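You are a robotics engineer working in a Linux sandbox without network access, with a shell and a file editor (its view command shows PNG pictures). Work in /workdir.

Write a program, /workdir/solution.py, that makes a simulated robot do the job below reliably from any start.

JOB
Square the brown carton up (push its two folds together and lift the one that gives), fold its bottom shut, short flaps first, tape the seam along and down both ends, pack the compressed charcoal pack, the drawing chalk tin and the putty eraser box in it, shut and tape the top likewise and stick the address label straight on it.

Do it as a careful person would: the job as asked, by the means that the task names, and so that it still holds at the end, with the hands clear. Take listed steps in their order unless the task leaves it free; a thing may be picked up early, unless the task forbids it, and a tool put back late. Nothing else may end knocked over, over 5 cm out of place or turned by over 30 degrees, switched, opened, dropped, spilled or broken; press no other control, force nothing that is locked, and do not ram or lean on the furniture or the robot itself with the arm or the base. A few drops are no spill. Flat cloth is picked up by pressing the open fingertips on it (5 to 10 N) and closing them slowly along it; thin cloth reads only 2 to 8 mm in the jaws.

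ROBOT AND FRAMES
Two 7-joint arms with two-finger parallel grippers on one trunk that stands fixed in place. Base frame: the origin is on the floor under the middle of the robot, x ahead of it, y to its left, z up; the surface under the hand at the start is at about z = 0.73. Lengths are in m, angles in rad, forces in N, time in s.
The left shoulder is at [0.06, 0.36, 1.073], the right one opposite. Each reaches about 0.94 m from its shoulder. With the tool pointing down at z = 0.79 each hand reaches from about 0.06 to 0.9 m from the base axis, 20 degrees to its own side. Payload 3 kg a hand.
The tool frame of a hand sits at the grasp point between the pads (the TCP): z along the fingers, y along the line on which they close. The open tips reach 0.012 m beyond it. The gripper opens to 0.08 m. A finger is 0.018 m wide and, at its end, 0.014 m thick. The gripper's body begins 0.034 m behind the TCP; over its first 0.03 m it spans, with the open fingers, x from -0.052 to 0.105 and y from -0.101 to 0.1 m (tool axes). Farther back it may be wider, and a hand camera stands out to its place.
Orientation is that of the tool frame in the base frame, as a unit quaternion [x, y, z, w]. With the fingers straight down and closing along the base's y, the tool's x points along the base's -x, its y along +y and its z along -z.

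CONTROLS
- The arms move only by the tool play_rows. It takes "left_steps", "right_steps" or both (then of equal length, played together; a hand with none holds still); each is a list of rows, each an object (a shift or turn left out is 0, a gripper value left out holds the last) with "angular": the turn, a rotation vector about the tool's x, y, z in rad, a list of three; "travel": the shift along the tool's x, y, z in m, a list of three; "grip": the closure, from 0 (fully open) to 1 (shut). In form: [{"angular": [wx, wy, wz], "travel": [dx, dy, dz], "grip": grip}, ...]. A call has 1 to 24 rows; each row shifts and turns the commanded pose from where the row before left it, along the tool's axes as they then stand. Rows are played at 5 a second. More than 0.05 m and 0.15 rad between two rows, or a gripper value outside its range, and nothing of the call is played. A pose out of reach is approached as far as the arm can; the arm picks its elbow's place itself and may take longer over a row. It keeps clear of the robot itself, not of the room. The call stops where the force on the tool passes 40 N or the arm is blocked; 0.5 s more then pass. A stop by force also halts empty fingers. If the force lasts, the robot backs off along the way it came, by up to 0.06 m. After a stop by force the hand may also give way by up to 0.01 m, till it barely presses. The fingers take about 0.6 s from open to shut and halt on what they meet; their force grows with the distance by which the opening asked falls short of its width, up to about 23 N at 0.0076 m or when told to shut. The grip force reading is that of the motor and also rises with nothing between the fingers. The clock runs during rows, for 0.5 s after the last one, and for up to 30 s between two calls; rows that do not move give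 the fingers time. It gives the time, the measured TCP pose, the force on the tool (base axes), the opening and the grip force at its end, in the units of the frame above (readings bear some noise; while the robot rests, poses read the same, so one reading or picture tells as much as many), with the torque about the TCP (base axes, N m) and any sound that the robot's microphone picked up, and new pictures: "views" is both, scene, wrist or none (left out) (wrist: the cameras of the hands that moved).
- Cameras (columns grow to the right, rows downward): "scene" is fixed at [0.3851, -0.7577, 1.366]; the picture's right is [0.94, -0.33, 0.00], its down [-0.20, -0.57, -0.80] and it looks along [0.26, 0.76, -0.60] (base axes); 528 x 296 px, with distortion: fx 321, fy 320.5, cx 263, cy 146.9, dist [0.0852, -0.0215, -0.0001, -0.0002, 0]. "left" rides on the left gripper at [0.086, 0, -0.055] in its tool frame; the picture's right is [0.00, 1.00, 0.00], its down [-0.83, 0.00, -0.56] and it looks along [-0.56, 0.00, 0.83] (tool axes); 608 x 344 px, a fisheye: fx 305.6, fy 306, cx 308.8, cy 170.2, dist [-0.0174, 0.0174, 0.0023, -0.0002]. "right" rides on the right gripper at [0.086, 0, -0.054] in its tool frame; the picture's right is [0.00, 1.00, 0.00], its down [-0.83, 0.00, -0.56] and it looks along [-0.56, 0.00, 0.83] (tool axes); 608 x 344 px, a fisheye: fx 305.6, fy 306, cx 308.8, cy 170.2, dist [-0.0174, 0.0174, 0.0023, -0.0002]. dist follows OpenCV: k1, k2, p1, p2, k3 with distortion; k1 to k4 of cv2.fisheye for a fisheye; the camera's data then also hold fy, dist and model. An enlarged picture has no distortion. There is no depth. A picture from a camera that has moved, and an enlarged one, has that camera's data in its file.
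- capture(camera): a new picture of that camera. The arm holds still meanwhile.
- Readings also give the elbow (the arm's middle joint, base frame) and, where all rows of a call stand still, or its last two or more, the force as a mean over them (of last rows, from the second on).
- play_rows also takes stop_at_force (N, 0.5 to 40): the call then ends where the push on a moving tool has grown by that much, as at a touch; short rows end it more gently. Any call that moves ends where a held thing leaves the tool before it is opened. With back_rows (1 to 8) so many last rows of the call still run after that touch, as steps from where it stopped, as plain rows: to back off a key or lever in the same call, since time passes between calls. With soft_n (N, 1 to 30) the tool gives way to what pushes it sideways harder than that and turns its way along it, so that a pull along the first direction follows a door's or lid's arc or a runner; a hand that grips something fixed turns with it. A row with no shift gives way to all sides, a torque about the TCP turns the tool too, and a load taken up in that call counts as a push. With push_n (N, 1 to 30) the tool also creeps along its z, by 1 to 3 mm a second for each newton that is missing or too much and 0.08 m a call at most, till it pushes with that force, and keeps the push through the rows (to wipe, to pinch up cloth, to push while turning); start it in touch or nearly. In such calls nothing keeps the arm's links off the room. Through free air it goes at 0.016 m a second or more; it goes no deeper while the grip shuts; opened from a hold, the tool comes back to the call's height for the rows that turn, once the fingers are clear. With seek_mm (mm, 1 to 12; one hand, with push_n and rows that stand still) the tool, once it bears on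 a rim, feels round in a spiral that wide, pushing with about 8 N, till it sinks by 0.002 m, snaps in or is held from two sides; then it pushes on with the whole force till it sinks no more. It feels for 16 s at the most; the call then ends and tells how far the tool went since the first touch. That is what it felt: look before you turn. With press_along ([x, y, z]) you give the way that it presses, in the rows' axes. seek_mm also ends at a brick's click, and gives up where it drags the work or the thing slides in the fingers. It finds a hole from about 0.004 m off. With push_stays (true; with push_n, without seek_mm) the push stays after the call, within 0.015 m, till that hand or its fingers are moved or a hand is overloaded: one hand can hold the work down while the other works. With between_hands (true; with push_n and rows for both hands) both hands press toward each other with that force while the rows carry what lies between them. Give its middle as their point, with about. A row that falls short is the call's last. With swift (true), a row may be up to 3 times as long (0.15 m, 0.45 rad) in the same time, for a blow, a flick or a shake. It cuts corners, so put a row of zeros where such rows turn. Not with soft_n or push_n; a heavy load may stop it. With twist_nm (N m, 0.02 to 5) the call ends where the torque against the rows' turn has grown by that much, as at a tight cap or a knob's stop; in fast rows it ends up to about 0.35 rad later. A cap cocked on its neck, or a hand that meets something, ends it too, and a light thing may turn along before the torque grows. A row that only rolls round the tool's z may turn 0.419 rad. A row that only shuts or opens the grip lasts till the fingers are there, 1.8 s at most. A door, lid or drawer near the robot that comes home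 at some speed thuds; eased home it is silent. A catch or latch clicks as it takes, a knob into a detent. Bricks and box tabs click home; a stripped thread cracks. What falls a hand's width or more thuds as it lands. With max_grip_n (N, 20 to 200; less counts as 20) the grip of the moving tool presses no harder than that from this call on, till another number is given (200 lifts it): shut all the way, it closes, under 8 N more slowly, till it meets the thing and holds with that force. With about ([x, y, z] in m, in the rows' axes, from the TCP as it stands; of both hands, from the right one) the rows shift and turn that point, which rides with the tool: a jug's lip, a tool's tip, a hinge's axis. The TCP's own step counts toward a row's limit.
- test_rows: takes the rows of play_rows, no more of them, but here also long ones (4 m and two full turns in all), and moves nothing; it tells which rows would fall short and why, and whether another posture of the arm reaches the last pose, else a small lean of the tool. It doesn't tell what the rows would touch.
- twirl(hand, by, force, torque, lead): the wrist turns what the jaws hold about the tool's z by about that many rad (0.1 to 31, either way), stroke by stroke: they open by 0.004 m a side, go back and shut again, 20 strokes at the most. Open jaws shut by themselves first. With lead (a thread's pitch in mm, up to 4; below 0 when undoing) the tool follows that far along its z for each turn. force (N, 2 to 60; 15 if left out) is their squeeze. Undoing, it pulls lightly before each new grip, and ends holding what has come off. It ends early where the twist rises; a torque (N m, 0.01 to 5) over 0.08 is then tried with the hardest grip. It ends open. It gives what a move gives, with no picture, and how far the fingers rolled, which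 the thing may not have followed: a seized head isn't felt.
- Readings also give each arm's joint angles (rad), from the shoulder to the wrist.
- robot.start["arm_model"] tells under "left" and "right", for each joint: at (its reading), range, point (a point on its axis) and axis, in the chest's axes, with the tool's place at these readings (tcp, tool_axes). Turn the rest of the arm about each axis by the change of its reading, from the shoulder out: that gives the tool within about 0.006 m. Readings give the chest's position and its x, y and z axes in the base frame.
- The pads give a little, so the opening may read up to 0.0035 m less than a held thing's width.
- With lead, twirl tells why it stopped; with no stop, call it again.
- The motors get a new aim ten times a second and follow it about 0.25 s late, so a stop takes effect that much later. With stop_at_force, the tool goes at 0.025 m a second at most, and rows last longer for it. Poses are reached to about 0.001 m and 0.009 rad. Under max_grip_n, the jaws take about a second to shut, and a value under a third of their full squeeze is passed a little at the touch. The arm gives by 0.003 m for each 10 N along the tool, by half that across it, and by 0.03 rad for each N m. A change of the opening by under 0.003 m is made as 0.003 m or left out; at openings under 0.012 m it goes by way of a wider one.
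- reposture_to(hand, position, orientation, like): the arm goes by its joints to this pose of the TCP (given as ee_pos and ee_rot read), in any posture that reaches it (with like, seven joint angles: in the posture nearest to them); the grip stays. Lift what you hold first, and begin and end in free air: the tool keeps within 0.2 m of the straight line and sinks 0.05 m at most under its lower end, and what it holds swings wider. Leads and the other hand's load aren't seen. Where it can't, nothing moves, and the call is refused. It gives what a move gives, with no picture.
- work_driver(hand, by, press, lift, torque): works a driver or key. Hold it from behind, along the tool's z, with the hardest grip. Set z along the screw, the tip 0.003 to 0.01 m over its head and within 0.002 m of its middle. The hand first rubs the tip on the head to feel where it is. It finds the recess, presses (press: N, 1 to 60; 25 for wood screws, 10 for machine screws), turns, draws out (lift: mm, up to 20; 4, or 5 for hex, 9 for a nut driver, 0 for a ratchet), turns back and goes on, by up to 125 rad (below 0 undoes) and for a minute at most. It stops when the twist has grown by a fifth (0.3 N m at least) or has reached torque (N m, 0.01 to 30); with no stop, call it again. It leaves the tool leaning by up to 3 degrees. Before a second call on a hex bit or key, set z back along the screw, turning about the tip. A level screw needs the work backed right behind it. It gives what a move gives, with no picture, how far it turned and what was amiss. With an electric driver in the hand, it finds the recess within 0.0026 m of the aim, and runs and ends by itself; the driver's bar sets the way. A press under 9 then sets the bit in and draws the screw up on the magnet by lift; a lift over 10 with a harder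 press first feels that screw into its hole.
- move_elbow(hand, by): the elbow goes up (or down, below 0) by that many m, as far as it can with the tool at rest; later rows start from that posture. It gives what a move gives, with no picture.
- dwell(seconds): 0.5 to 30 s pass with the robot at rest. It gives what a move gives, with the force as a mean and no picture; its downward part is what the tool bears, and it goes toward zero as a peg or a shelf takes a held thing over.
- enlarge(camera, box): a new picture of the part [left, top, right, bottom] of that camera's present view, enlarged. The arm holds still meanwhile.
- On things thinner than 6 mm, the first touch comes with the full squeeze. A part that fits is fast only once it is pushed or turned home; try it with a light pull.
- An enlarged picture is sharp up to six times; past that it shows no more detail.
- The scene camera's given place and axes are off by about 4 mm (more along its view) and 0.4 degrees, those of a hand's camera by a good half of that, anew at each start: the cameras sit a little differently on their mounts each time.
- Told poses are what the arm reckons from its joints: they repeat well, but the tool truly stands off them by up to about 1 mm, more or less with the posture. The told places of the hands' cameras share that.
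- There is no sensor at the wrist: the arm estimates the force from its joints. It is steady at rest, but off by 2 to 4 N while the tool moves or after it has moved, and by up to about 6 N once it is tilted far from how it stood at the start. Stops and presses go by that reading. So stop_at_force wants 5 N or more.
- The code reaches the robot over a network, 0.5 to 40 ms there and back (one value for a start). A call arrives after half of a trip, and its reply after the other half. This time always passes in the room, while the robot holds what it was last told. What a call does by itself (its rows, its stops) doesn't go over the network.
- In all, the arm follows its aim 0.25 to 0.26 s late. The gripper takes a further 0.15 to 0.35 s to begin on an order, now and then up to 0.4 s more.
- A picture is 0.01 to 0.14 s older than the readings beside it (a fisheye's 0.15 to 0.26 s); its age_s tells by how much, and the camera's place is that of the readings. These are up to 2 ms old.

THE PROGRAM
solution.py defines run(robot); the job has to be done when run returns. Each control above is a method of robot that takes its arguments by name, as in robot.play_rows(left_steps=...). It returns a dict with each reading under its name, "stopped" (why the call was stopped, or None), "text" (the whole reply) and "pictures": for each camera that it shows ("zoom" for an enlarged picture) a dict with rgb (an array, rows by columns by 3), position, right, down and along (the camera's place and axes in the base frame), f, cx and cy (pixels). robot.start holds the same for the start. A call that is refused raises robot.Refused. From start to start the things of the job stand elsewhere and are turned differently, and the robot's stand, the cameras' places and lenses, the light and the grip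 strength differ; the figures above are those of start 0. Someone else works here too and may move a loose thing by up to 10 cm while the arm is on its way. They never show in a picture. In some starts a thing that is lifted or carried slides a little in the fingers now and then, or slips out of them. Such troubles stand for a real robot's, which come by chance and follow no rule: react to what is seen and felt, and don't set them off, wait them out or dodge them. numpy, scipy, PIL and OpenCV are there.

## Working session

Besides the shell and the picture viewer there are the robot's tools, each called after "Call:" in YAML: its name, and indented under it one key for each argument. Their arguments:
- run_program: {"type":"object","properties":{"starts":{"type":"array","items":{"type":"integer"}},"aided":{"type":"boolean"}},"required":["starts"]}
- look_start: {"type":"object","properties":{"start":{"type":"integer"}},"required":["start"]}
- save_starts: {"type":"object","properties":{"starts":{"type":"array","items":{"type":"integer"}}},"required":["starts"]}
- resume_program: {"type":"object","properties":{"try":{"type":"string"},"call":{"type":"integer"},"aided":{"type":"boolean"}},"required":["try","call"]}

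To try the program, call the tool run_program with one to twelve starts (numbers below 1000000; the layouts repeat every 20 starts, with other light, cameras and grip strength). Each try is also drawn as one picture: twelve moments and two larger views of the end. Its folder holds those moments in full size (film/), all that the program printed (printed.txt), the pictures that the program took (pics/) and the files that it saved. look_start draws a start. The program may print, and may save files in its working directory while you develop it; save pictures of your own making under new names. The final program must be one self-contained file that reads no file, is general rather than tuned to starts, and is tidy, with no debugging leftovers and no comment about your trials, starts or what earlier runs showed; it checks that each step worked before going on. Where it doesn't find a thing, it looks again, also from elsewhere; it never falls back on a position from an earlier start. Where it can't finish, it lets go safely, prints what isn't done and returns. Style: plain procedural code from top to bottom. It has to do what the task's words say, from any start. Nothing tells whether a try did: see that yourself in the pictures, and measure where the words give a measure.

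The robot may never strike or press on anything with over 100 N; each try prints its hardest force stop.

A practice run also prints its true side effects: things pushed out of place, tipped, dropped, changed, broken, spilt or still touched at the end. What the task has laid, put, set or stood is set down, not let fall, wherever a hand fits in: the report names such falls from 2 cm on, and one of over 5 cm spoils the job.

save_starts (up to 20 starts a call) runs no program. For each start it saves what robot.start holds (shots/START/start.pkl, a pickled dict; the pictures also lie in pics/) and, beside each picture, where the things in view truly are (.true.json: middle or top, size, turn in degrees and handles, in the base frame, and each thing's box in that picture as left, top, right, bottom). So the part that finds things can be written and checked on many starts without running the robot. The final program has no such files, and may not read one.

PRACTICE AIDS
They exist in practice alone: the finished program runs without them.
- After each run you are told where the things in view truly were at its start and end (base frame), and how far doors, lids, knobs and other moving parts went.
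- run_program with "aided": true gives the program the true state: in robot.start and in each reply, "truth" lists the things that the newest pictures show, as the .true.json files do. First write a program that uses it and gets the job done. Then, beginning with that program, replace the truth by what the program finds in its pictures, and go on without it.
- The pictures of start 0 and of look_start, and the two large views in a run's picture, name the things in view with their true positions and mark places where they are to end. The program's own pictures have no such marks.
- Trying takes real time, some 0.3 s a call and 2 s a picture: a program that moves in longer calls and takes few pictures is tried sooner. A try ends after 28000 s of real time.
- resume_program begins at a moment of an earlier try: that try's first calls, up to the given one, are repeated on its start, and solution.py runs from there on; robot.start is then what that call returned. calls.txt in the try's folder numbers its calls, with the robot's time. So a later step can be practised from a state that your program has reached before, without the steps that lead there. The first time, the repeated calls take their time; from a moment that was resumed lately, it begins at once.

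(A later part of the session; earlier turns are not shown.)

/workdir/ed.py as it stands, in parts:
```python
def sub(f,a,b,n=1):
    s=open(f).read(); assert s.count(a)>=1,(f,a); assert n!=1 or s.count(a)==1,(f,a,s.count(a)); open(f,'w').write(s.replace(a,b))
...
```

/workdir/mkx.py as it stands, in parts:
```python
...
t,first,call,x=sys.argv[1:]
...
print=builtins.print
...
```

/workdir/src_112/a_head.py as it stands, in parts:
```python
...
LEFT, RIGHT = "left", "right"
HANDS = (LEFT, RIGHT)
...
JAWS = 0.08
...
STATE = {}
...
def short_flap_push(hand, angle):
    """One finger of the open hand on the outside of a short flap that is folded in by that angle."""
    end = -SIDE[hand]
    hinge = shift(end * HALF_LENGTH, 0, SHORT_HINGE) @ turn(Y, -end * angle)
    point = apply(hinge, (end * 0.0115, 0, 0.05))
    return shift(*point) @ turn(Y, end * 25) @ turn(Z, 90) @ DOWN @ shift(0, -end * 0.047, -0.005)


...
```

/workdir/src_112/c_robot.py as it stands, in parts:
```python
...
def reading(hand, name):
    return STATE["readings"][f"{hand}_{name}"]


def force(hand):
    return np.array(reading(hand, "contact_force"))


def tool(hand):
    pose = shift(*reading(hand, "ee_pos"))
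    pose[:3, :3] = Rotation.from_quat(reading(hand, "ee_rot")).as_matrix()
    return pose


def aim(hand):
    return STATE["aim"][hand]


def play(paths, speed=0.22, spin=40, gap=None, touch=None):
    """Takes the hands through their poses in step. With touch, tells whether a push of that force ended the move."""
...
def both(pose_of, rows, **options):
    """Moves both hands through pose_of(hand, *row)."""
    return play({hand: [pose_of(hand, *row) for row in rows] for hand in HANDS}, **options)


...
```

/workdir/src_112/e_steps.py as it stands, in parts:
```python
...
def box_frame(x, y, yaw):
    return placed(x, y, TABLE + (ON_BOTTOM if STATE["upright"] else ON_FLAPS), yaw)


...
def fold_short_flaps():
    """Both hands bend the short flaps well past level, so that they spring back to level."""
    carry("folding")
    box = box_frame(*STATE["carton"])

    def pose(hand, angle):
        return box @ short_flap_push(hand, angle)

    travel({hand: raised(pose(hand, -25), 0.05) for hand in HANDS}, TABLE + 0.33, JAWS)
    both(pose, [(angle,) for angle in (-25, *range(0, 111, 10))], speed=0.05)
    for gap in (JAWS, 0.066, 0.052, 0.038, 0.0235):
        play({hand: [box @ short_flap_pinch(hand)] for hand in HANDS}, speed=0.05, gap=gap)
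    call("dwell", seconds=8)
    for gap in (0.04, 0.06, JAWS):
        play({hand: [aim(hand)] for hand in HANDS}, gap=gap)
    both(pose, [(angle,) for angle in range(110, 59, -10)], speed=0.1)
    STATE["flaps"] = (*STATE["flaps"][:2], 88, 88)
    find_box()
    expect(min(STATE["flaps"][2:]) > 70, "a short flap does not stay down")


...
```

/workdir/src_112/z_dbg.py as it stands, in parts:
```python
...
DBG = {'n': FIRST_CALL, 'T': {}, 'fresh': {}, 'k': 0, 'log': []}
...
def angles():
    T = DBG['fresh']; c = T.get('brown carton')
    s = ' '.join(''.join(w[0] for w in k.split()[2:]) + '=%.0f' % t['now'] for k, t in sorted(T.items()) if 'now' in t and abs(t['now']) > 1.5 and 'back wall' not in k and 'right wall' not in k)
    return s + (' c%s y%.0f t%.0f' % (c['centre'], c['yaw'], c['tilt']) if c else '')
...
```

```bash
cd /workdir && cat > x.py <<'EOF'
def experiment():
    s=STATE['robot'].start
    print(s['stopped'], s['text'][:900])
    r=call('dwell',seconds=1)
    print(reading(LEFT,'opening'),reading(RIGHT,'opening'),angles())
EOF
python3 mkx.py 109_start110 13 320 x.py; grep -h "fold_short" runs/111_*/log.txt | grep "left the tool" | cut -c1-60 | wc -l;  grep -h "fold_short" runs/111_*/log.txt | grep "left the tool" | sed -e 's/E\[[^]]*\]//g; s/[LR]\[[^]]*\]//g' | cut -c1-330 | head
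```

```text
13
317 t557 play fold_short_flaps:1066<<module>:74 |  F[-0.2, 1.9, 1.2] o0.0250   F[-1.3, -0.2, -2.3] o0.0228  | bbf=90 btf=-48 fbf=90 lbf=90 ltf=152 lw=88 rbf=90 rtf=148 c[0.54, -0.231, 0.778] y139 t90 | stopped in row 1 (right hand): the held thing left the tool; the commanded pose is now the measured one
89 t163 play fold_short_flaps:1066<<module>:74 |  F[-1.5, -0.5, -0.1] o0.0219   F[1.4, -3.5, 0.5] o0.0225  | lbf=154 lw=91 rbf=151 c[0.535, -0.222, 0.857] y-40 t90 | stopped in row 1 (left hand): the held thing left the tool; the commanded pose is now the measured one
321 t579 play fold_short_flaps:1066<<module>:74 |  F[0.6, 1.3, 1.2] o0.0251   F[-0.2, -1.8, 0.5] o0.0242  | bbf=90 btf=-48 fbf=90 lbf=90 ltf=151 lw=88 rbf=90 rtf=148 c[0.538, -0.226, 0.777] y140 t90 | stopped in row 1 (left hand): the held thing left the tool; the commanded pose is now the measured one
88 t155 play fold_short_flaps:1066<<module>:74 |  F[0.2, 0.5, -0.1] o0.0250   F[1.6, 1.9, -1.0] o0.0247  | lbf=147 lw=90 rbf=150 c[0.533, -0.22, 0.858] y-41 t90 | stopped in row 1 (left hand): the held thing left the tool; the commanded pose is now the measured one
88 t157 play fold_short_flaps:1066<<module>:74 |  F[-0.9, 2.0, 0.4] o0.0248   F[1.3, 1.6, -0.6] o0.0228  | lbf=148 lw=90 rbf=152 c[0.535, -0.218, 0.857] y-40 t90 | stopped in row 1 (right hand): the held thing left the tool; the commanded pose is now the measured one
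421 t789 play fold_short_flaps:1066<<module>:74 |  F[-1.2, 1.7, -0.6] o0.0228   F[-0.8, 2.1, 1.4] o0.0241  | bbf=90 btf=-48 fbf=90 lbf=90 ltf=151 lw=88 rbf=90 rtf=153 c[0.539, -0.226, 0.777] y139 t90 | stopped in row 1 (left hand): the held thing left the tool; the commanded pose is now the measured one
333 t585 play fold_short_flaps:1066<<module>:74 |  F[-2.4, 3.1, 2.2] o0.0224   F[4.8, -3.2, -1.3] o0.0214  | bbf=90 btf=-49 fbf=90 lbf=90 ltf=155 lw=88 rbf=90 rtf=152 c[0.539, -0.225, 0.778] y140 t90 | stopped in row 1 (left hand): the held thing left the tool; the commanded pose is now the measured one
88 t156 play fold_short_flaps:1066<<module>:74 |  F[-1.3, 0.1, 0.3] o0.0239   F[3.7, 0.6, -0.6] o0.0248  | lbf=150 lw=90 rbf=149 c[0.535, -0.221, 0.857] y-40 t90 | stopped in row 1 (left hand): the held thing left the tool; the commanded pose is now the measured one
354 t603 play fold_short_flaps:1066<<module>:74 |  F[-0.9, 1.2, 0.0] o0.0228   F[1.5, 0.0, -2.8] o0.0214  | bbf=90 btf=-48 fbf=90 lbf=90 ltf=156 lw=88 rbf=90 rtf=152 c[0.538, -0.226, 0.778] y139 t90 | stopped in row 1 (right hand): the held thing left the tool; the commanded pose is now the measured one
92 t162 play fold_short_flaps:1066<<module>:74 |  F[0.4, 0.5, 0.9] o0.0247   F[1.2, 1.2, 0.3] o0.0243  | lbf=149 lw=90 rbf=149 c[0.538, -0.221, 0.857] y-40 t90 | stopped in row 1 (left hand): the held thing left the tool; the commanded pose is now the measured one
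```

Call:
resume_program:
  try: "112_start130"
  call: 320
  aided: true

```text
start 130: the program ran to its end; ended at 559 s after 1 calls; force stops 0; side effects: parcel right is still touched; parcel left is still touched; parcel left top is still touched; parcel right top is still touched; picture: runs/114_start130/film.png
truly, at the start (base frame, m): brown carton middle [0.593, -0.133, 0.732], turned -82.0 degrees; compressed charcoal pack middle [0.599, 0.142, 0.76], turned -89.0 degrees; brown carton inside top [0.554, -0.139, 0.813], turned -82.0 degrees; drawing chalk tin middle [0.509, 0.156, 0.759], turned -89.0 degrees; putty eraser box middle [0.52, 0.041, 0.765], turned 1.0 degrees; address label middle [0.727, 0.119, 0.805], turned -81.0 degrees; label feeder middle [0.753, 0.123, 0.767], turned -81.0 degrees; order board middle [0.555, 0.112, 0.746], turned -89.0 degrees; brown carton back bottom flap middle [0.529, -0.303, 0.741], turned to 0.0 degrees (shut 90.0, open 0.0); brown carton front bottom flap middle [0.507, -0.145, 0.732], turned to 0.0 degrees (shut 90.0, open 0.0); brown carton back wall middle [0.614, -0.292, 0.741], turned to 178.0 degrees (shut 90.0, open 0.0); brown carton left bottom flap middle [0.507, -0.114, 0.738], turned to 0.0 degrees (shut 90.0, open 0.0); brown carton left wall middle [0.589, -0.103, 0.738], turned to 2.0 degrees (shut 90.0, open 0.0); brown carton back top flap middle [0.7, -0.28, 0.741], turned to 0.0 degrees (shut 90.0, open 0.0); brown carton front top flap middle [0.679, -0.122, 0.732], turned to 0.0 degrees (shut 90.0, open 0.0); brown carton left top flap middle [0.671, -0.093, 0.738], turned to 0.0 degrees (shut 90.0, open 0.0)
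truly, at the end (base frame, m): brown carton middle [0.541, -0.224, 0.777], turned 139.0 degrees; compressed charcoal pack middle [0.593, -0.157, 0.746], turned -131.0 degrees; brown carton inside top [0.594, -0.163, 0.738], turned 139.0 degrees; drawing chalk tin middle [0.593, -0.161, 0.769], turned -131.0 degrees; putty eraser box middle [0.594, -0.157, 0.797], turned 49.0 degrees; address label middle [0.727, 0.119, 0.805], turned -81.0 degrees; brown carton left wall middle [0.677, -0.234, 0.777], turned to 87.7 degrees (shut 90.0, open 0.0); brown carton right wall middle [0.507, -0.087, 0.777], turned to 87.7 degrees (shut 90.0, open 0.0); brown carton left top flap middle [0.66, -0.221, 0.784], turned to 148.8 degrees (shut 90.0, open 0.0); brown carton right top flap middle [0.524, -0.101, 0.784], turned to 148.6 degrees (shut 90.0, open 0.0); brown carton left bottom flap middle [0.645, -0.208, 0.736], turned to 89.8 degrees (shut 90.0, open 0.0); brown carton right bottom flap middle [0.539, -0.113, 0.735], turned to 89.8 degrees (shut 90.0, open 0.0); brown carton front bottom flap middle [0.567, -0.194, 0.732], turned to 90.1 degrees (shut 90.0, open 0.0); brown carton back bottom flap middle [0.616, -0.128, 0.732], turned to 90.0 degrees (shut 90.0, open 0.0); brown carton back wall middle [0.643, -0.097, 0.777], turned to 92.3 degrees (shut 90.0, open 0.0); brown carton front top flap middle [0.521, -0.248, 0.85], turned to -48.8 degrees (shut 90.0, open 0.0)
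truly, parts that move: brown carton back bottom flap turns from 90 (shut) to 0 (open) degrees: 0 at the start, -2.5 to 90.3 on the way, 90 at the end; brown carton front bottom flap turns from 90 (shut) to 0 (open) degrees: 0 at the start, 0 to 90.3 on the way, 90.1 at the end; brown carton back wall turns from 90 (shut) to 0 (open) degrees: 178 at the start, 45 to 178 on the way, 92.3 at the end; brown carton left bottom flap turns from 90 (shut) to 0 (open) degrees: 0 at the start, 0 to 148.3 on the way, 89.8 at the end; brown carton left wall turns from 90 (shut) to 0 (open) degrees: 2 at the start, 2 to 135 on the way, 87.7 at the end; brown carton back top flap turns from 90 (shut) to 0 (open) degrees: 0 at the start, -84.9 to 1.4 on the way, -48.5 at the end; brown carton front top flap turns from 90 (shut) to 0 (open) degrees: 0 at the start, -85.6 to 1.9 on the way, -48.8 at the end; brown carton left top flap turns from 90 (shut) to 0 (open) degrees: 0 at the start, 0 to 148.8 on the way, 148.8 at the end
None time: 557.8
left_ee_pos: [0.5098, -0.0913, 0.794]
left_ee_rot: [-0.412, 0.885, -0.196, 0.089]
left_contact_force: [-0.5, 1.5, 0.2]
left_moment: [-0.04, 0.07, 0.06]
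left_opening: 0.0244
left_grasp_force: 4.2
left_joint angles: [0.869, 0.651, -0.079, 2.129, -0.01, -0.07, 1.7]
left_elbow: [0.2311, 0.1681, 1.2739]
right_ee_pos: [0.6734, -0.2299, 0.7935]
right_ee_rot: [-0.414, 0.885, 0.195, -0.09]
right_contact_force: [2.7, -2.8, 0.1]
right_moment: [-0.04, 0.14, 0.22]
right_opening: 0.0252
right_grasp_force: 4.7
right_joint angles: [0.026, 0.787, 0.122, 1.618, 0.262, 1.054, -0.915]
right_elbow: [0.341, -0.3421, 1.2381]
left joints allow a turn about the tool's z of: [6.283, -1.396]
right joints allow a turn about the tool's z of: [3.316, -3.316]
chest position: [-0.0, -0.0, 1.073]
chest axes: [[1.0, 0.0, 0.0], [0.0, 1.0, 0.0], [0.0, 0.0, 1.0]]
0.0244 0.0252 bbf=90 btf=-48 fbf=90 ftf=-49 lbf=90 ltf=149 lw=88 c[0.541, -0.224, 0.777] y139 t90
end #321 t559 cpu 1
```

```bash
cd /workdir && cat > x.py <<'EOF'
def experiment():
    r=call('dwell',seconds=0.5)
    print(tool(LEFT)[:3,3],tool(RIGHT)[:3,3],reading(LEFT,'opening'),reading(RIGHT,'opening'),force(LEFT),force(RIGHT))
    print({k[13:]:t['now'] for k,t in DBG['T'].items() if 'now' in t})
    r=call('capture',camera='scene'); r=call('capture',camera='left');r=call('capture',camera='right')
    print({k[13:]:t['now'] for k,t in DBG['T'].items() if 'now' in t})
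EOF
python3 mkx.py 109_start110 13 326 x.py; ./lg 111_start112 310 330
```

```text
310 t543 repo straighten:470| L[0.4477,-0.0467,1.0603] F[2.7,2.2,2.2] o0.0475 | bbf=90 btf=-48 fbf=90 ftf=-49 rbf=90 c[0.542,-0.23,0.777] y140 t90 | 
311 t547 travel:487| L[0.4477,-0.0467,0.8946] F[1.1,-0.3,1.2] o0.0795 R[0.7346,-0.2842,0.8939] F[-3.3,-0.1,-0.4] o0.0800 | btf=-48 ftf=-49 lbf=90 lw=88 rbf=90 c[0.542,-0.23,0.777] y140 t90 | 
312 t552 fold_short_flaps:1064| L[0.5129,-0.1003,0.8012] F[0.6,1.0,8.6] o0.0798 R[0.6714,-0.2323,0.7994] F[-0.4,-1.2,4.5] o0.0800 | bbf=90 fbf=90 ftf=-49 lbf=90 ltf=104 lw=88 rbf=90 rtf=110 c[0.551,-0.239,0.777] y140 t90 | 
313 t552 fold_short_flaps:1066| L[0.5116,-0.0995,0.7969] F[2.0,-1.3,6.7] o0.0800 R[0.6725,-0.233,0.795] F[-2.9,2.9,5.4] o0.0800 | bbf=90 fbf=90 ftf=-49 lbf=90 ltf=108 lw=88 rbf=90 rtf=116 c[0.551,-0.239,0.777] y140 t90 | 
314 t553 fold_short_flaps:1066| L[0.5117,-0.0998,0.7966] F[3.6,-0.6,5.4] o0.0665 R[0.6728,-0.2326,0.7943] F[-4.4,2.3,4.6] o0.0665 | bbf=90 fbf=90 ftf=-49 lbf=90 ltf=114 lw=88 rbf=90 rtf=122 c[0.548,-0.237,0.777] y140 t90 | 
315 t554 fold_short_flaps:1066| L[0.5121,-0.0995,0.7968] F[3.1,-2.0,4.0] o0.0522 R[0.6722,-0.2329,0.7942] F[-3.1,3.7,4.0] o0.0530 | bbf=90 fbf=90 ftf=-49 lbf=90 ltf=121 lw=88 rbf=90 rtf=129 c[0.545,-0.235,0.777] y139 t90 | 
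316 t556 fold_short_flaps:1066| L[0.5119,-0.0997,0.7964] F[2.0,-0.6,5.1] o0.0387 R[0.6718,-0.2337,0.7944] F[-2.7,2.4,3.2] o0.0385 | bbf=90 fbf=90 ftf=-49 lbf=90 ltf=132 lw=88 rbf=90 rtf=135 c[0.542,-0.233,0.777] y139 t90 | 
317 t557 fold_short_flaps:1066| L[0.5095,-0.0982,0.7946] F[-0.2,1.9,1.2] o0.0250 R[0.6745,-0.2361,0.7931] F[-1.3,-0.2,-2.3] o0.0228 | bbf=90 btf=-48 fbf=90 lbf=90 ltf=152 lw=88 rbf=90 rtf=148 c[0.54,-0.231,0.778] y139 t90 | stopped in row 1 (right ha
318 t558 fold_short_flaps:1066| L[0.5089,-0.0975,0.7945] F[-2.2,4.3,3.3] o0.0250 R[0.6742,-0.2348,0.7943] F[0.6,-2.8,-2.4] o0.0231 | bbf=90 btf=-48 fbf=90 lbf=90 ltf=151 lw=88 rbf=90 rtf=148 c[0.54,-0.23,0.778] y139 t90 | 
319 t566 dwel fold_short_flaps:1067| L[0.5089,-0.0974,0.7944] F[-2.2,4.0,3.5] o0.0249 R[0.6741,-0.2347,0.7944] F[0.3,-2.6,-2.3] o0.0231 | bbf=90 btf=-48 fbf=90 lbf=90 ltf=151 lw=88 rbf=90 rtf=148 c[0.54,-0.23,0.778] y139 t90 | 
320 t568 fold_short_flaps:1069| L[0.5097,-0.0979,0.795] F[-0.9,1.3,5.5] o0.0401 R[0.6727,-0.2325,0.7953] F[-4.4,1.5,0.8] o0.0405 | bbf=90 btf=-48 fbf=90 lbf=90 ltf=134 lw=88 rbf=90 rtf=134 c[0.539,-0.23,0.777] y139 t90 | 
321 t569 fold_short_flaps:1069| L[0.5089,-0.0976,0.7944] F[-0.7,2.0,6.7] o0.0603 R[0.6728,-0.2328,0.795] F[-3.7,0.9,-0.6] o0.0606 | bbf=90 btf=-48 fbf=90 lbf=90 ltf=122 lw=88 rbf=90 rtf=123 c[0.539,-0.23,0.777] y139 t90 | 
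322 t570 fold_short_flaps:1069| L[0.5087,-0.0976,0.7935] F[-0.5,2.0,5.6] o0.0800 R[0.6727,-0.2329,0.7946] F[-3.3,0.8,-0.3] o0.0798 | bbf=90 btf=-48 fbf=90 lbf=90 ltf=113 lw=88 rbf=90 rtf=115 c[0.539,-0.23,0.777] y139 t90 | 
323 t572 fold_short_flaps:1070| L[0.5009,-0.0905,0.8386] F[1.2,-0.4,1.0] o0.0800 R[0.681,-0.2401,0.8398] F[0.5,-0.9,-0.1] o0.0796 | bbf=90 btf=-48 ftf=-49 lbf=90 ltf=92 lw=88 rbf=90 rtf=89 c[0.539,-0.23,0.777] y139 t90 | 
324 t573 straighten:467| L[0.5005,-0.091,1.0607] F[1.8,1.9,0.5] o0.0800 | bbf=90 btf=-48 fbf=90 ftf=-49 lbf=90 ltf=92 lw=88 rbf=90 rtf=89 c[0.539,-0.23,0.777] y139 t90 | 
325 t576 repo straighten:470| L[0.4397,-0.0145,1.0983] F[1.8,0.5,2.4] o0.0800 | bbf=90 btf=-48 fbf=90 ftf=-49 lbf=90 ltf=92 lw=88 rbf=90 rtf=89 c[0.539,-0.23,0.777] y139 t90 | 
326 t580 travel:487| L[0.4404,-0.0143,1.0974] F[2.6,0.6,1.0] o0.0800 R[0.4404,-0.3175,1.0985] F[1.3,0.2,-1.6] o0.0796 | btf=-48 fbf=90 ftf=-49 ltf=92 lw=88 rbf=90 rtf=89 c[0.539,-0.23,0.777] y139 t90 | 
329 t581 repo straighten:470| L[0.4388,-0.015,1.0982] F[2.7,0.9,2.4] o0.0800 | btf=-48 fbf=90 ftf=-49 ltf=92 lw=88 rtf=89 c[0.539,-0.23,0.777] y139 t90 | 
330 t583 travel:487| L[0.4387,-0.0151,1.0975] F[1.3,1.1,1.9] o0.0800 R[0.4381,-0.3175,1.0988] F[2.0,0.8,-0.9] o0.0796 | btf=-48 fbf=90 ftf=-49 ltf=92 lw=88 rtf=89 c[0.539,-0.23,0.777] y139 t90 | 
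```

Call:
resume_program:
  try: "112_start130"
  call: 326
  aided: true

```text
start 130: the program ran to its end; ended at 574 s after 4 calls; force stops 0; side effects: none; picture: runs/115_start130/film.png
truly, at the start (base frame, m): brown carton middle [0.593, -0.133, 0.732], turned -82.0 degrees; compressed charcoal pack middle [0.599, 0.142, 0.76], turned -89.0 degrees; brown carton inside top [0.554, -0.139, 0.813], turned -82.0 degrees; drawing chalk tin middle [0.509, 0.156, 0.759], turned -89.0 degrees; putty eraser box middle [0.52, 0.041, 0.765], turned 1.0 degrees; address label middle [0.727, 0.119, 0.805], turned -81.0 degrees; label feeder middle [0.753, 0.123, 0.767], turned -81.0 degrees; order board middle [0.555, 0.112, 0.746], turned -89.0 degrees; brown carton back bottom flap middle [0.529, -0.303, 0.741], turned to 0.0 degrees (shut 90.0, open 0.0); brown carton front bottom flap middle [0.507, -0.145, 0.732], turned to 0.0 degrees (shut 90.0, open 0.0); brown carton back wall middle [0.614, -0.292, 0.741], turned to 178.0 degrees (shut 90.0, open 0.0); brown carton left bottom flap middle [0.507, -0.114, 0.738], turned to 0.0 degrees (shut 90.0, open 0.0); brown carton left wall middle [0.589, -0.103, 0.738], turned to 2.0 degrees (shut 90.0, open 0.0); brown carton back top flap middle [0.7, -0.28, 0.741], turned to 0.0 degrees (shut 90.0, open 0.0); brown carton front top flap middle [0.679, -0.122, 0.732], turned to 0.0 degrees (shut 90.0, open 0.0); brown carton left top flap middle [0.671, -0.093, 0.738], turned to 0.0 degrees (shut 90.0, open 0.0)
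truly, at the end (base frame, m): brown carton middle [0.541, -0.224, 0.777], turned 139.0 degrees; compressed charcoal pack middle [0.593, -0.157, 0.745], turned -131.0 degrees; drawing chalk tin middle [0.593, -0.161, 0.768], turned -131.0 degrees; putty eraser box middle [0.594, -0.157, 0.796], turned 49.0 degrees; address label middle [0.727, 0.119, 0.805], turned -81.0 degrees; brown carton left top flap middle [0.645, -0.208, 0.819], turned to 89.5 degrees (shut 90.0, open 0.0); brown carton left wall middle [0.676, -0.234, 0.777], turned to 87.7 degrees (shut 90.0, open 0.0); brown carton left bottom flap middle [0.645, -0.208, 0.735], turned to 89.7 degrees (shut 90.0, open 0.0); brown carton back wall middle [0.643, -0.097, 0.777], turned to 92.3 degrees (shut 90.0, open 0.0); brown carton front top flap middle [0.52, -0.247, 0.85], turned to -48.8 degrees (shut 90.0, open 0.0); brown carton front bottom flap middle [0.567, -0.194, 0.732], turned to 90.0 degrees (shut 90.0, open 0.0); brown carton back top flap middle [0.663, -0.074, 0.85], turned to -48.5 degrees (shut 90.0, open 0.0); brown carton back bottom flap middle [0.616, -0.127, 0.732], turned to 90.0 degrees (shut 90.0, open 0.0); brown carton right top flap middle [0.539, -0.113, 0.824], turned to 83.7 degrees (shut 90.0, open 0.0); brown carton right bottom flap middle [0.539, -0.113, 0.735], turned to 89.7 degrees (shut 90.0, open 0.0); brown carton right wall middle [0.507, -0.087, 0.777], turned to 87.7 degrees (shut 90.0, open 0.0)
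truly, parts that move: brown carton back bottom flap turns from 90 (shut) to 0 (open) degrees: 0 at the start, 0 to 90 on the way, 90 at the end; brown carton front bottom flap turns from 90 (shut) to 0 (open) degrees: 0 at the start, 0 to 90.1 on the way, 90 at the end; brown carton back wall turns from 90 (shut) to 0 (open) degrees: 178 at the start, 92.3 to 178 on the way, 92.3 at the end; brown carton left bottom flap turns from 90 (shut) to 0 (open) degrees: 0 at the start, 0 to 89.8 on the way, 89.7 at the end; brown carton left wall turns from 90 (shut) to 0 (open) degrees: 2 at the start, 2 to 87.7 on the way, 87.7 at the end; brown carton back top flap turns from 90 (shut) to 0 (open) degrees: 0 at the start, -48.5 to 0 on the way, -48.5 at the end; brown carton front top flap turns from 90 (shut) to 0 (open) degrees: 0 at the start, -48.8 to 0 on the way, -48.8 at the end; brown carton left top flap turns from 90 (shut) to 0 (open) degrees: 0 at the start, 0 to 148.8 on the way, 89.5 at the end
[ 0.501 -0.085  1.06 ] [ 0.681 -0.236  0.839] 0.0799 0.0799 [ 0.7  0.4 -1.6] [1.5 0.9 1.1]
{'left top flap': 89.5, 'left wall': 87.7, 'left bottom flap': 89.7, 'back wall': 92.3, 'front top flap': -48.8, 'front bottom flap': 90.0, 'back top flap': -48.5, 'back bottom flap': 90.0, 'right top flap': 83.7, 'right bottom flap': 89.7, 'right wall': 87.7}
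{'left top flap': 89.5, 'left wall': 87.7, 'left bottom flap': 89.7, 'back wall': 92.3, 'front top flap': -48.8, 'front bottom flap': 90.0, 'back top flap': -48.5, 'back bottom flap': 90.0, 'right top flap': 83.7, 'right bottom flap': 89.7, 'right wall': 87.7}
end #330 t574 cpu 1
```

```bash
cd /workdir && cat > x.py <<'EOF'
def experiment():
    l, r = tool(LEFT)[:3,3], tool(RIGHT)[:3,3]
    mid=(l+r)/2; d=r-l; yaw=np.degrees(np.arctan2(d[1],d[0]))
    box=box_frame(mid[0],mid[1],yaw)
    def show(t): 
        T=DBG['T']; print(t,round(STATE['readings']['time'],1),force(LEFT),force(RIGHT),reading(LEFT,'opening'),[T['brown carton '+k]['now'] for k in ('left top flap','right top flap','left wall')])
    def pose(hand, angle):
        return box @ short_flap_push(hand, angle)
    show('start')
    for gap in (0.04, 0.06, JAWS):
        play({hand: [aim(hand)] for hand in HANDS}, gap=gap); show(gap)
    for a in range(110,59,-10):
        both(pose, [(a,)], speed=0.1); show(a)
EOF
python3 mkx.py 109_start110 13 321 x.py
```

```text
(no output)
```

Call:
resume_program:
  try: "112_start130"
  call: 321
  aided: true

```text
start 130: the program ran to its end; ended at 574 s after 9 calls; force stops 0; side effects: none; picture: runs/116_start130/film.png
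truly, at the start (base frame, m): brown carton middle [0.593, -0.133, 0.732], turned -82.0 degrees; compressed charcoal pack middle [0.599, 0.142, 0.76], turned -89.0 degrees; brown carton inside top [0.554, -0.139, 0.813], turned -82.0 degrees; drawing chalk tin middle [0.509, 0.156, 0.759], turned -89.0 degrees; putty eraser box middle [0.52, 0.041, 0.765], turned 1.0 degrees; address label middle [0.727, 0.119, 0.805], turned -81.0 degrees; label feeder middle [0.753, 0.123, 0.767], turned -81.0 degrees; order board middle [0.555, 0.112, 0.746], turned -89.0 degrees; brown carton back bottom flap middle [0.529, -0.303, 0.741], turned to 0.0 degrees (shut 90.0, open 0.0); brown carton front bottom flap middle [0.507, -0.145, 0.732], turned to 0.0 degrees (shut 90.0, open 0.0); brown carton back wall middle [0.614, -0.292, 0.741], turned to 178.0 degrees (shut 90.0, open 0.0); brown carton left bottom flap middle [0.507, -0.114, 0.738], turned to 0.0 degrees (shut 90.0, open 0.0); brown carton left wall middle [0.589, -0.103, 0.738], turned to 2.0 degrees (shut 90.0, open 0.0); brown carton back top flap middle [0.7, -0.28, 0.741], turned to 0.0 degrees (shut 90.0, open 0.0); brown carton front top flap middle [0.679, -0.122, 0.732], turned to 0.0 degrees (shut 90.0, open 0.0); brown carton left top flap middle [0.671, -0.093, 0.738], turned to 0.0 degrees (shut 90.0, open 0.0)
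truly, at the end (base frame, m): brown carton middle [0.541, -0.224, 0.777], turned 139.0 degrees; compressed charcoal pack middle [0.593, -0.157, 0.745], turned -131.0 degrees; brown carton inside top [0.594, -0.163, 0.738], turned 139.0 degrees; drawing chalk tin middle [0.593, -0.161, 0.768], turned -131.0 degrees; putty eraser box middle [0.594, -0.157, 0.796], turned 49.0 degrees; brown carton right top flap middle [0.539, -0.113, 0.824], turned to 83.7 degrees (shut 90.0, open 0.0); brown carton left top flap middle [0.645, -0.208, 0.82], turned to 89.5 degrees (shut 90.0, open 0.0); brown carton right wall middle [0.507, -0.087, 0.777], turned to 87.7 degrees (shut 90.0, open 0.0); brown carton left wall middle [0.676, -0.234, 0.777], turned to 87.7 degrees (shut 90.0, open 0.0); brown carton left bottom flap middle [0.645, -0.208, 0.735], turned to 89.7 degrees (shut 90.0, open 0.0); brown carton right bottom flap middle [0.539, -0.113, 0.735], turned to 89.7 degrees (shut 90.0, open 0.0); brown carton back wall middle [0.643, -0.097, 0.777], turned to 92.3 degrees (shut 90.0, open 0.0); brown carton front top flap middle [0.52, -0.247, 0.85], turned to -48.8 degrees (shut 90.0, open 0.0); brown carton front bottom flap middle [0.567, -0.194, 0.732], turned to 90.0 degrees (shut 90.0, open 0.0); brown carton back top flap middle [0.663, -0.074, 0.85], turned to -48.5 degrees (shut 90.0, open 0.0); brown carton back bottom flap middle [0.616, -0.127, 0.732], turned to 90.0 degrees (shut 90.0, open 0.0)
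truly, parts that move: brown carton back bottom flap turns from 90 (shut) to 0 (open) degrees: 0 at the start, 0 to 90 on the way, 90 at the end; brown carton front bottom flap turns from 90 (shut) to 0 (open) degrees: 0 at the start, 0 to 90.1 on the way, 90 at the end; brown carton back wall turns from 90 (shut) to 0 (open) degrees: 178 at the start, 92.3 to 178 on the way, 92.3 at the end; brown carton left bottom flap turns from 90 (shut) to 0 (open) degrees: 0 at the start, 0 to 89.8 on the way, 89.7 at the end; brown carton left wall turns from 90 (shut) to 0 (open) degrees: 2 at the start, 2 to 87.7 on the way, 87.7 at the end; brown carton back top flap turns from 90 (shut) to 0 (open) degrees: 0 at the start, -48.5 to 0 on the way, -48.5 at the end; brown carton front top flap turns from 90 (shut) to 0 (open) degrees: 0 at the start, -48.8 to 0 on the way, -48.8 at the end; brown carton left top flap turns from 90 (shut) to 0 (open) degrees: 0 at the start, 0 to 148.8 on the way, 89.5 at the end
start 566.3 [ 0.4  1.9 -0.3] [ 3.2 -2.1  0.2] 0.0244 [148.8, 148.6, 87.7]
0.04 567.2 [ 2.  -0.6  1.9] [ 0.4 -1.5  2.7] 0.04 [135.5, 133.4, 87.7]
0.06 568.5 [1.5 0.4 1.5] [ 0.5 -2.3  1.7] 0.0599 [123.4, 123.9, 87.7]
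0.08 569.6 [ 1.3 -1.5  0.2] [ 1.4 -1.4  1.4] 0.0799 [114.8, 113.8, 87.7]
110 570.5 [ 1.7 -1.5  0.3] [ 1.  -1.7  1.2] 0.0799 [108.9, 108.0, 87.7]
100 571.2 [-0.2  0.5  1. ] [ 0.8 -0.8  0.7] 0.0799 [99.6, 99.1, 87.7]
90 571.9 [-0.1  0.1  1.2] [ 0.5  0.  -0.4] 0.0799 [89.8, 88.8, 87.7]
80 572.6 [-0.3  0.2 -1.4] [ 1.2 -3.1 -0.5] 0.0799 [89.5, 83.8, 87.7]
70 573.3 [-0.3  0.3 -1.1] [1.2 0.5 0.2] 0.0799 [89.5, 83.7, 87.7]
60 574.0 [ 1.1  0.2 -0.9] [ 0.2 -0.8  0.2] 0.0799 [89.5, 83.7, 87.7]
end #330 t574 cpu 0
```

```bash
cd /workdir && cat > x.py <<'EOF'
def experiment():
    l, r = tool(LEFT)[:3,3], tool(RIGHT)[:3,3]
    mid=(l+r)/2; d=r-l; yaw=np.degrees(np.arctan2(d[1],d[0]))
    box=box_frame(mid[0],mid[1],yaw)
    def show(t): 
        T=DBG['T']; print(t,round(STATE['readings']['time'],1),force(LEFT),force(RIGHT),reading(LEFT,'opening'),[T.get('brown carton '+k,{}).get('now') for k in ('left top flap','right top flap','left wall')])
    def pose(hand, angle):
        return box @ short_flap_push(hand, angle)
    print(STATE['robot'].start['stopped'])
    show('start')
    call('dwell',seconds=0.5); show('d')
    call('dwell',seconds=16); show('d')
    for gap in (0.04, 0.06, JAWS):
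        play({hand: [aim(hand)] for hand in HANDS}, gap=gap)
    both(pose, [(a,) for a in range(110,59,-10)], speed=0.1); show('end')
EOF
python3 mkx.py 109_start110 13 319 x.py
```

```text
(no output)
```

Call:
resume_program:
  try: "112_start130"
  call: 319
  aided: true

```text
start 130: the program ran to its end; ended at 580 s after 6 calls; force stops 0; side effects: none; picture: runs/117_start130/film.png
truly, at the start (base frame, m): brown carton middle [0.593, -0.133, 0.732], turned -82.0 degrees; compressed charcoal pack middle [0.599, 0.142, 0.76], turned -89.0 degrees; brown carton inside top [0.554, -0.139, 0.813], turned -82.0 degrees; drawing chalk tin middle [0.509, 0.156, 0.759], turned -89.0 degrees; putty eraser box middle [0.52, 0.041, 0.765], turned 1.0 degrees; address label middle [0.727, 0.119, 0.805], turned -81.0 degrees; label feeder middle [0.753, 0.123, 0.767], turned -81.0 degrees; order board middle [0.555, 0.112, 0.746], turned -89.0 degrees; brown carton back bottom flap middle [0.529, -0.303, 0.741], turned to 0.0 degrees (shut 90.0, open 0.0); brown carton front bottom flap middle [0.507, -0.145, 0.732], turned to 0.0 degrees (shut 90.0, open 0.0); brown carton back wall middle [0.614, -0.292, 0.741], turned to 178.0 degrees (shut 90.0, open 0.0); brown carton left bottom flap middle [0.507, -0.114, 0.738], turned to 0.0 degrees (shut 90.0, open 0.0); brown carton left wall middle [0.589, -0.103, 0.738], turned to 2.0 degrees (shut 90.0, open 0.0); brown carton back top flap middle [0.7, -0.28, 0.741], turned to 0.0 degrees (shut 90.0, open 0.0); brown carton front top flap middle [0.679, -0.122, 0.732], turned to 0.0 degrees (shut 90.0, open 0.0); brown carton left top flap middle [0.671, -0.093, 0.738], turned to 0.0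 degrees (shut 90.0, open 0.0)
truly, at the end (base frame, m): brown carton middle [0.54, -0.225, 0.777], turned 139.0 degrees; compressed charcoal pack middle [0.593, -0.157, 0.745], turned -132.0 degrees; brown carton inside top [0.594, -0.163, 0.738], turned 139.0 degrees; drawing chalk tin middle [0.593, -0.161, 0.768], turned -131.0 degrees; putty eraser box middle [0.594, -0.157, 0.796], turned 49.0 degrees; address label middle [0.727, 0.119, 0.805], turned -81.0 degrees; brown carton right top flap middle [0.539, -0.113, 0.823], turned to 83.9 degrees (shut 90.0, open 0.0); brown carton left top flap middle [0.645, -0.209, 0.819], turned to 90.1 degrees (shut 90.0, open 0.0); brown carton left wall middle [0.676, -0.235, 0.777], turned to 87.7 degrees (shut 90.0, open 0.0); brown carton right wall middle [0.508, -0.087, 0.777], turned to 87.7 degrees (shut 90.0, open 0.0); brown carton left bottom flap middle [0.645, -0.209, 0.735], turned to 89.7 degrees (shut 90.0, open 0.0); brown carton right bottom flap middle [0.539, -0.113, 0.735], turned to 89.7 degrees (shut 90.0, open 0.0); brown carton back wall middle [0.644, -0.097, 0.777], turned to 92.3 degrees (shut 90.0, open 0.0); brown carton front top flap middle [0.52, -0.248, 0.85], turned to -48.8 degrees (shut 90.0, open 0.0); brown carton front bottom flap middle [0.567, -0.194, 0.732], turned to 90.0 degrees (shut 90.0, open 0.0); brown carton back top flap middle [0.664, -0.075, 0.85], turned to -48.5 degrees (shut 90.0, open 0.0)
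truly, parts that move: brown carton back bottom flap turns from 90 (shut) to 0 (open) degrees: 0 at the start, -2.5 to 90.3 on the way, 90 at the end; brown carton front bottom flap turns from 90 (shut) to 0 (open) degrees: 0 at the start, 0 to 90.3 on the way, 90 at the end; brown carton back wall turns from 90 (shut) to 0 (open) degrees: 178 at the start, 45 to 178 on the way, 92.3 at the end; brown carton left bottom flap turns from 90 (shut) to 0 (open) degrees: 0 at the start, 0 to 148.3 on the way, 89.7 at the end; brown carton left wall turns from 90 (shut) to 0 (open) degrees: 2 at the start, 2 to 135 on the way, 87.7 at the end; brown carton back top flap turns from 90 (shut) to 0 (open) degrees: 0 at the start, -84.9 to 1.4 on the way, -48.5 at the end; brown carton front top flap turns from 90 (shut) to 0 (open) degrees: 0 at the start, -85.6 to 1.9 on the way, -48.8 at the end; brown carton left top flap turns from 90 (shut) to 0 (open) degrees: 0 at the start, 0 to 149 on the way, 90.1 at the end
stopped in row 1 (left hand): the held thing left the tool; the commanded pose is now the measured one
start 557.0 [-0.8  0.6 -0.9] [ 2.9 -2.2  0.3] 0.0248 [148.8, None, 87.7]
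d 558.0 [ 0.7 -0.9 -1. ] [ 1.1 -0.3  0.2] 0.0244 [148.9, None, 87.7]
d 574.5 [ 1.1 -0.9 -1. ] [ 0.8 -0.4  0.2] 0.0244 [149.0, None, 87.7]
end 579.6 [ 0.6 -1.2 -2.2] [ 1.9  0.7 -0.5] 0.0799 [90.1, None, 87.7]
end #325 t580 cpu 1
```

```bash
cd /workdir && cat > x.py <<'EOF'
def experiment():
    l, r = tool(LEFT)[:3,3], tool(RIGHT)[:3,3]
    mid=(l+r)/2; d=r-l; yaw=np.degrees(np.arctan2(d[1],d[0]))
    box=box_frame(mid[0],mid[1],yaw)
    def show(t): 
        T=DBG['T']; print(t,round(STATE['readings']['time'],1),force(LEFT),force(RIGHT),reading(LEFT,'opening'),[T.get('brown carton '+k,{}).get('now') for k in ('left top flap','right top flap','left wall')])
    def pose(hand, angle):
        return box @ short_flap_push(hand, angle)
    call('capture',camera='left');call('capture',camera='right')
    show('start')
    for gap in (0.033, 0.028, 0.0235):
        play({hand: [aim(hand)] for hand in HANDS}, gap=gap); show(gap)
    call('dwell',seconds=8); show('d')
    for gap in (0.04, 0.06, JAWS):
        play({hand: [aim(hand)] for hand in HANDS}, gap=gap)
    both(pose, [(a,) for a in range(110,59,-10)], speed=0.1); show('end')
EOF
python3 mkx.py 109_start110 13 318 x.py
```

```text
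(no output)
```

Call:
resume_program:
  try: "112_start130"
  call: 318
  aided: true

```text
start 130: the program ran to its end; ended at 574 s after 10 calls; force stops 0; side effects: none; picture: runs/118_start130/film.png
truly, at the start (base frame, m): brown carton middle [0.593, -0.133, 0.732], turned -82.0 degrees; compressed charcoal pack middle [0.599, 0.142, 0.76], turned -89.0 degrees; brown carton inside top [0.554, -0.139, 0.813], turned -82.0 degrees; drawing chalk tin middle [0.509, 0.156, 0.759], turned -89.0 degrees; putty eraser box middle [0.52, 0.041, 0.765], turned 1.0 degrees; address label middle [0.727, 0.119, 0.805], turned -81.0 degrees; label feeder middle [0.753, 0.123, 0.767], turned -81.0 degrees; order board middle [0.555, 0.112, 0.746], turned -89.0 degrees; brown carton back bottom flap middle [0.529, -0.303, 0.741], turned to 0.0 degrees (shut 90.0, open 0.0); brown carton front bottom flap middle [0.507, -0.145, 0.732], turned to 0.0 degrees (shut 90.0, open 0.0); brown carton back wall middle [0.614, -0.292, 0.741], turned to 178.0 degrees (shut 90.0, open 0.0); brown carton left bottom flap middle [0.507, -0.114, 0.738], turned to 0.0 degrees (shut 90.0, open 0.0); brown carton left wall middle [0.589, -0.103, 0.738], turned to 2.0 degrees (shut 90.0, open 0.0); brown carton back top flap middle [0.7, -0.28, 0.741], turned to 0.0 degrees (shut 90.0, open 0.0); brown carton front top flap middle [0.679, -0.122, 0.732], turned to 0.0 degrees (shut 90.0, open 0.0); brown carton left top flap middle [0.671, -0.093, 0.738], turned to 0.0 degrees (shut 90.0, open 0.0)
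truly, at the end (base frame, m): brown carton middle [0.54, -0.225, 0.777], turned 139.0 degrees; compressed charcoal pack middle [0.593, -0.157, 0.745], turned -132.0 degrees; brown carton inside top [0.594, -0.163, 0.738], turned 139.0 degrees; drawing chalk tin middle [0.593, -0.161, 0.768], turned -131.0 degrees; putty eraser box middle [0.593, -0.157, 0.796], turned 49.0 degrees; brown carton right top flap middle [0.539, -0.113, 0.819], turned to 89.8 degrees (shut 90.0, open 0.0); brown carton left top flap middle [0.644, -0.209, 0.818], turned to 91.0 degrees (shut 90.0, open 0.0); brown carton right wall middle [0.507, -0.087, 0.777], turned to 87.7 degrees (shut 90.0, open 0.0); brown carton left wall middle [0.676, -0.235, 0.777], turned to 87.7 degrees (shut 90.0, open 0.0); brown carton right bottom flap middle [0.539, -0.113, 0.735], turned to 89.7 degrees (shut 90.0, open 0.0); brown carton left bottom flap middle [0.644, -0.209, 0.735], turned to 89.7 degrees (shut 90.0, open 0.0); brown carton back wall middle [0.643, -0.097, 0.777], turned to 92.3 degrees (shut 90.0, open 0.0); brown carton front top flap middle [0.52, -0.248, 0.85], turned to -48.8 degrees (shut 90.0, open 0.0); brown carton front bottom flap middle [0.567, -0.194, 0.732], turned to 90.0 degrees (shut 90.0, open 0.0); brown carton back top flap middle [0.663, -0.074, 0.85], turned to -48.5 degrees (shut 90.0, open 0.0); order board middle [0.555, 0.112, 0.746], turned -89.0 degrees
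truly, parts that move: brown carton back bottom flap turns from 90 (shut) to 0 (open) degrees: 0 at the start, -2.5 to 90.3 on the way, 90 at the end; brown carton front bottom flap turns from 90 (shut) to 0 (open) degrees: 0 at the start, 0 to 90.3 on the way, 90 at the end; brown carton back wall turns from 90 (shut) to 0 (open) degrees: 178 at the start, 45 to 178 on the way, 92.3 at the end; brown carton left bottom flap turns from 90 (shut) to 0 (open) degrees: 0 at the start, 0 to 148.3 on the way, 89.7 at the end; brown carton left wall turns from 90 (shut) to 0 (open) degrees: 2 at the start, 2 to 135 on the way, 87.7 at the end; brown carton back top flap turns from 90 (shut) to 0 (open) degrees: 0 at the start, -84.9 to 1.4 on the way, -48.5 at the end; brown carton front top flap turns from 90 (shut) to 0 (open) degrees: 0 at the start, -85.6 to 1.9 on the way, -48.8 at the end; brown carton left top flap turns from 90 (shut) to 0 (open) degrees: 0 at the start, 0 to 150.5 on the way, 91 at the end
start 555.3 [ 4.   0.  -1.2] [-1.   1.6  2.7] 0.0385 [139.4, 131.7, 87.7]
0.033 556.4 [ 2.7 -1.1 -1.6] [0.  0.7 1.9] 0.0333 [142.3, 137.9, 87.7]
0.028 558.2 [ 3.3 -1.1 -2.6] [-1.1  1.1  1.6] 0.0281 [144.3, 144.3, 87.7]
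0.0235 559.4 [-0.3  2.2 -0.9] [ 2.7 -2.9 -0.4] 0.0244 [150.5, 148.5, 87.7]
d 567.9 [-0.2  2.2 -1.1] [ 2.7 -3.  -0.5] 0.0244 [150.5, 148.5, 87.7]
end 573.6 [ 1.9  0.7 -0.4] [0.6 0.2 0.3] 0.0799 [91.0, 89.8, 87.7]
end #328 t574 cpu 1
```

```bash
cd /workdir && cat ed.py && python3 - <<'EOF'
from ed import *
sub(S,"for gap in (JAWS, 0.066, 0.052, 0.038, 0.0235):","for gap in (JAWS, 0.066, 0.052, 0.041, 0.034, 0.028, 0.0235):      # a flap that is flung past its hold sets less")
EOF
cat runs/112_start133/calls.txt | sed -n 130,260p | awk '{printf "%s %s %s; ", $1,$2,substr($4,1,4)}'; ls runs/112_start133/pics | grep png | awk -F_ '$1>150' | tr '\n' ' '
```

```text
def sub(f,a,b,n=1):
    s=open(f).read(); assert s.count(a)>=1,(f,a); assert n!=1 or s.count(a)==1,(f,a,s.count(a)); open(f,'w').write(s.replace(a,b))
def cut(f,a,b,new):
    s=open(f).read(); assert s.count(a)==1,(a,s.count(a)); i=s.index(a); j=s.index(b,i+1); open(f,'w').write(s[:i]+new+s[j:])
A,B,C,D,S=('/workdir/src/%s.py'%n for n in ('a_head','b_shapes','c_robot','d_vision','e_steps'))
130 232.2 repo; 131 234.9 play; 132 238.6 play; 133 238.6 capt; 134 242.3 play; 135 244.2 play; 136 246.6 play; 137 246.6 capt; 138 247.9 play; 139 250.6 play; 140 252.2 play; 141 252.2 capt; 142 253.1 play; 143 255.0 play; 144 260.5 play; 145 263.6 play; 146 263.6 capt; 147 267.9 play; 148 272.2 play; 149 273.3 play; 150 274.9 play; 151 276.2 play; 152 277.5 play; 153 278.7 play; 154 280.7 repo; 155 281.9 play; 156 283.6 repo; 157 286.1 play; 158 289.2 play; 159 289.2 capt; 160 289.3 capt; 161 291.2 repo; 162 293.1 play; 163 296.8 play; 164 296.8 capt; 165 300.2 play; 166 302.1 play; 167 304.0 play; 168 304.0 capt; 169 305.3 play; 170 308.0 play; 171 309.6 play; 172 309.6 capt; 173 310.6 play; 174 312.2 play; 175 316.9 play;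 176 319.5 play; 177 320.2 play; 178 321.7 play; 179 322.8 play; 180 324.9 repo; 181 329.1 play; 182 332.3 play; 183 332.3 capt; 184 332.3 capt; 185 334.7 repo; 186 337.4 play; 187 339.9 play; 188 339.9 capt; 189 343.2 play; 190 343.2 capt; 191 352.5 play; 192 352.5 capt; 193 363.4 play; 194 368.8 play; 195 371.1 play; 196 371.9 play; 197 374.6 repo; 198 377.7 play; 199 377.7 capt; 200 377.7 capt; 201 388.2 repo; 202 390.1 play; 203 393.2 play; 204 393.2 capt; 205 396.6 play; 206 396.6 capt; 207 408.9 play; 208 410.2 play; 209 412.3 play; 210 413.4 play; 211 414.3 repo; 212 418.6 play; 213 420.3 repo; 214 423.4 play; 215 423.4 capt; 216 423.4 capt; 217 425.5 repo; 218 427.4 play; 219 430.5 play; 220 430.5 capt; 221 433.8 play; 222 433.9 capt; 223 445.9 play; 224 447.2 play; 225 449.4 play; 226 450.6 play; 227 451.4 repo; 228 455.7 play; 229 457.4 repo; 230 459.3 repo; 231 462.4 play; 232 462.4 capt; 233 462.5 capt; 234 464.5 repo; 235 466.4 play; 236 469.5 play; 237 469.5 capt; 238 472.9 play; 239 472.9 capt; 240 480.8 repo; 241 486.3 play; 242 487.6 play; 243 489.8 play; 244 490.9 play; 245 491.7 repo; 246 496.0 play; 247 497.7 repo; 248 499.5 repo; 249 502.6 play; 250 502.6 capt; 251 502.7 capt; 252 504.8 repo; 253 506.6 play; 254 509.8 play; 255 509.8 capt; 256 513.1 play; 257 513.1 capt; 258 521.3 repo; 259 526.6 play; 260 527.9 play; 154_left.png 155_right.png 157_left.png 158_right.png 163_right.png 167_right.png 172_right.png 178_right.png 192_left.png 193_right.png 198_right.png 202_right.png 207_right.png 219_left.png 220_right.png 224_right.png 226_right.png 229_right.png 237_left.png 238_right.png 243_right.png 245_right.png 255_left.png 256_right.png 260_right.png 262_right.png 273_left.png 274_right.png 279_right.png 281_right.png 293_left.png 294_right.png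 298_right.png 300_right.png 
```

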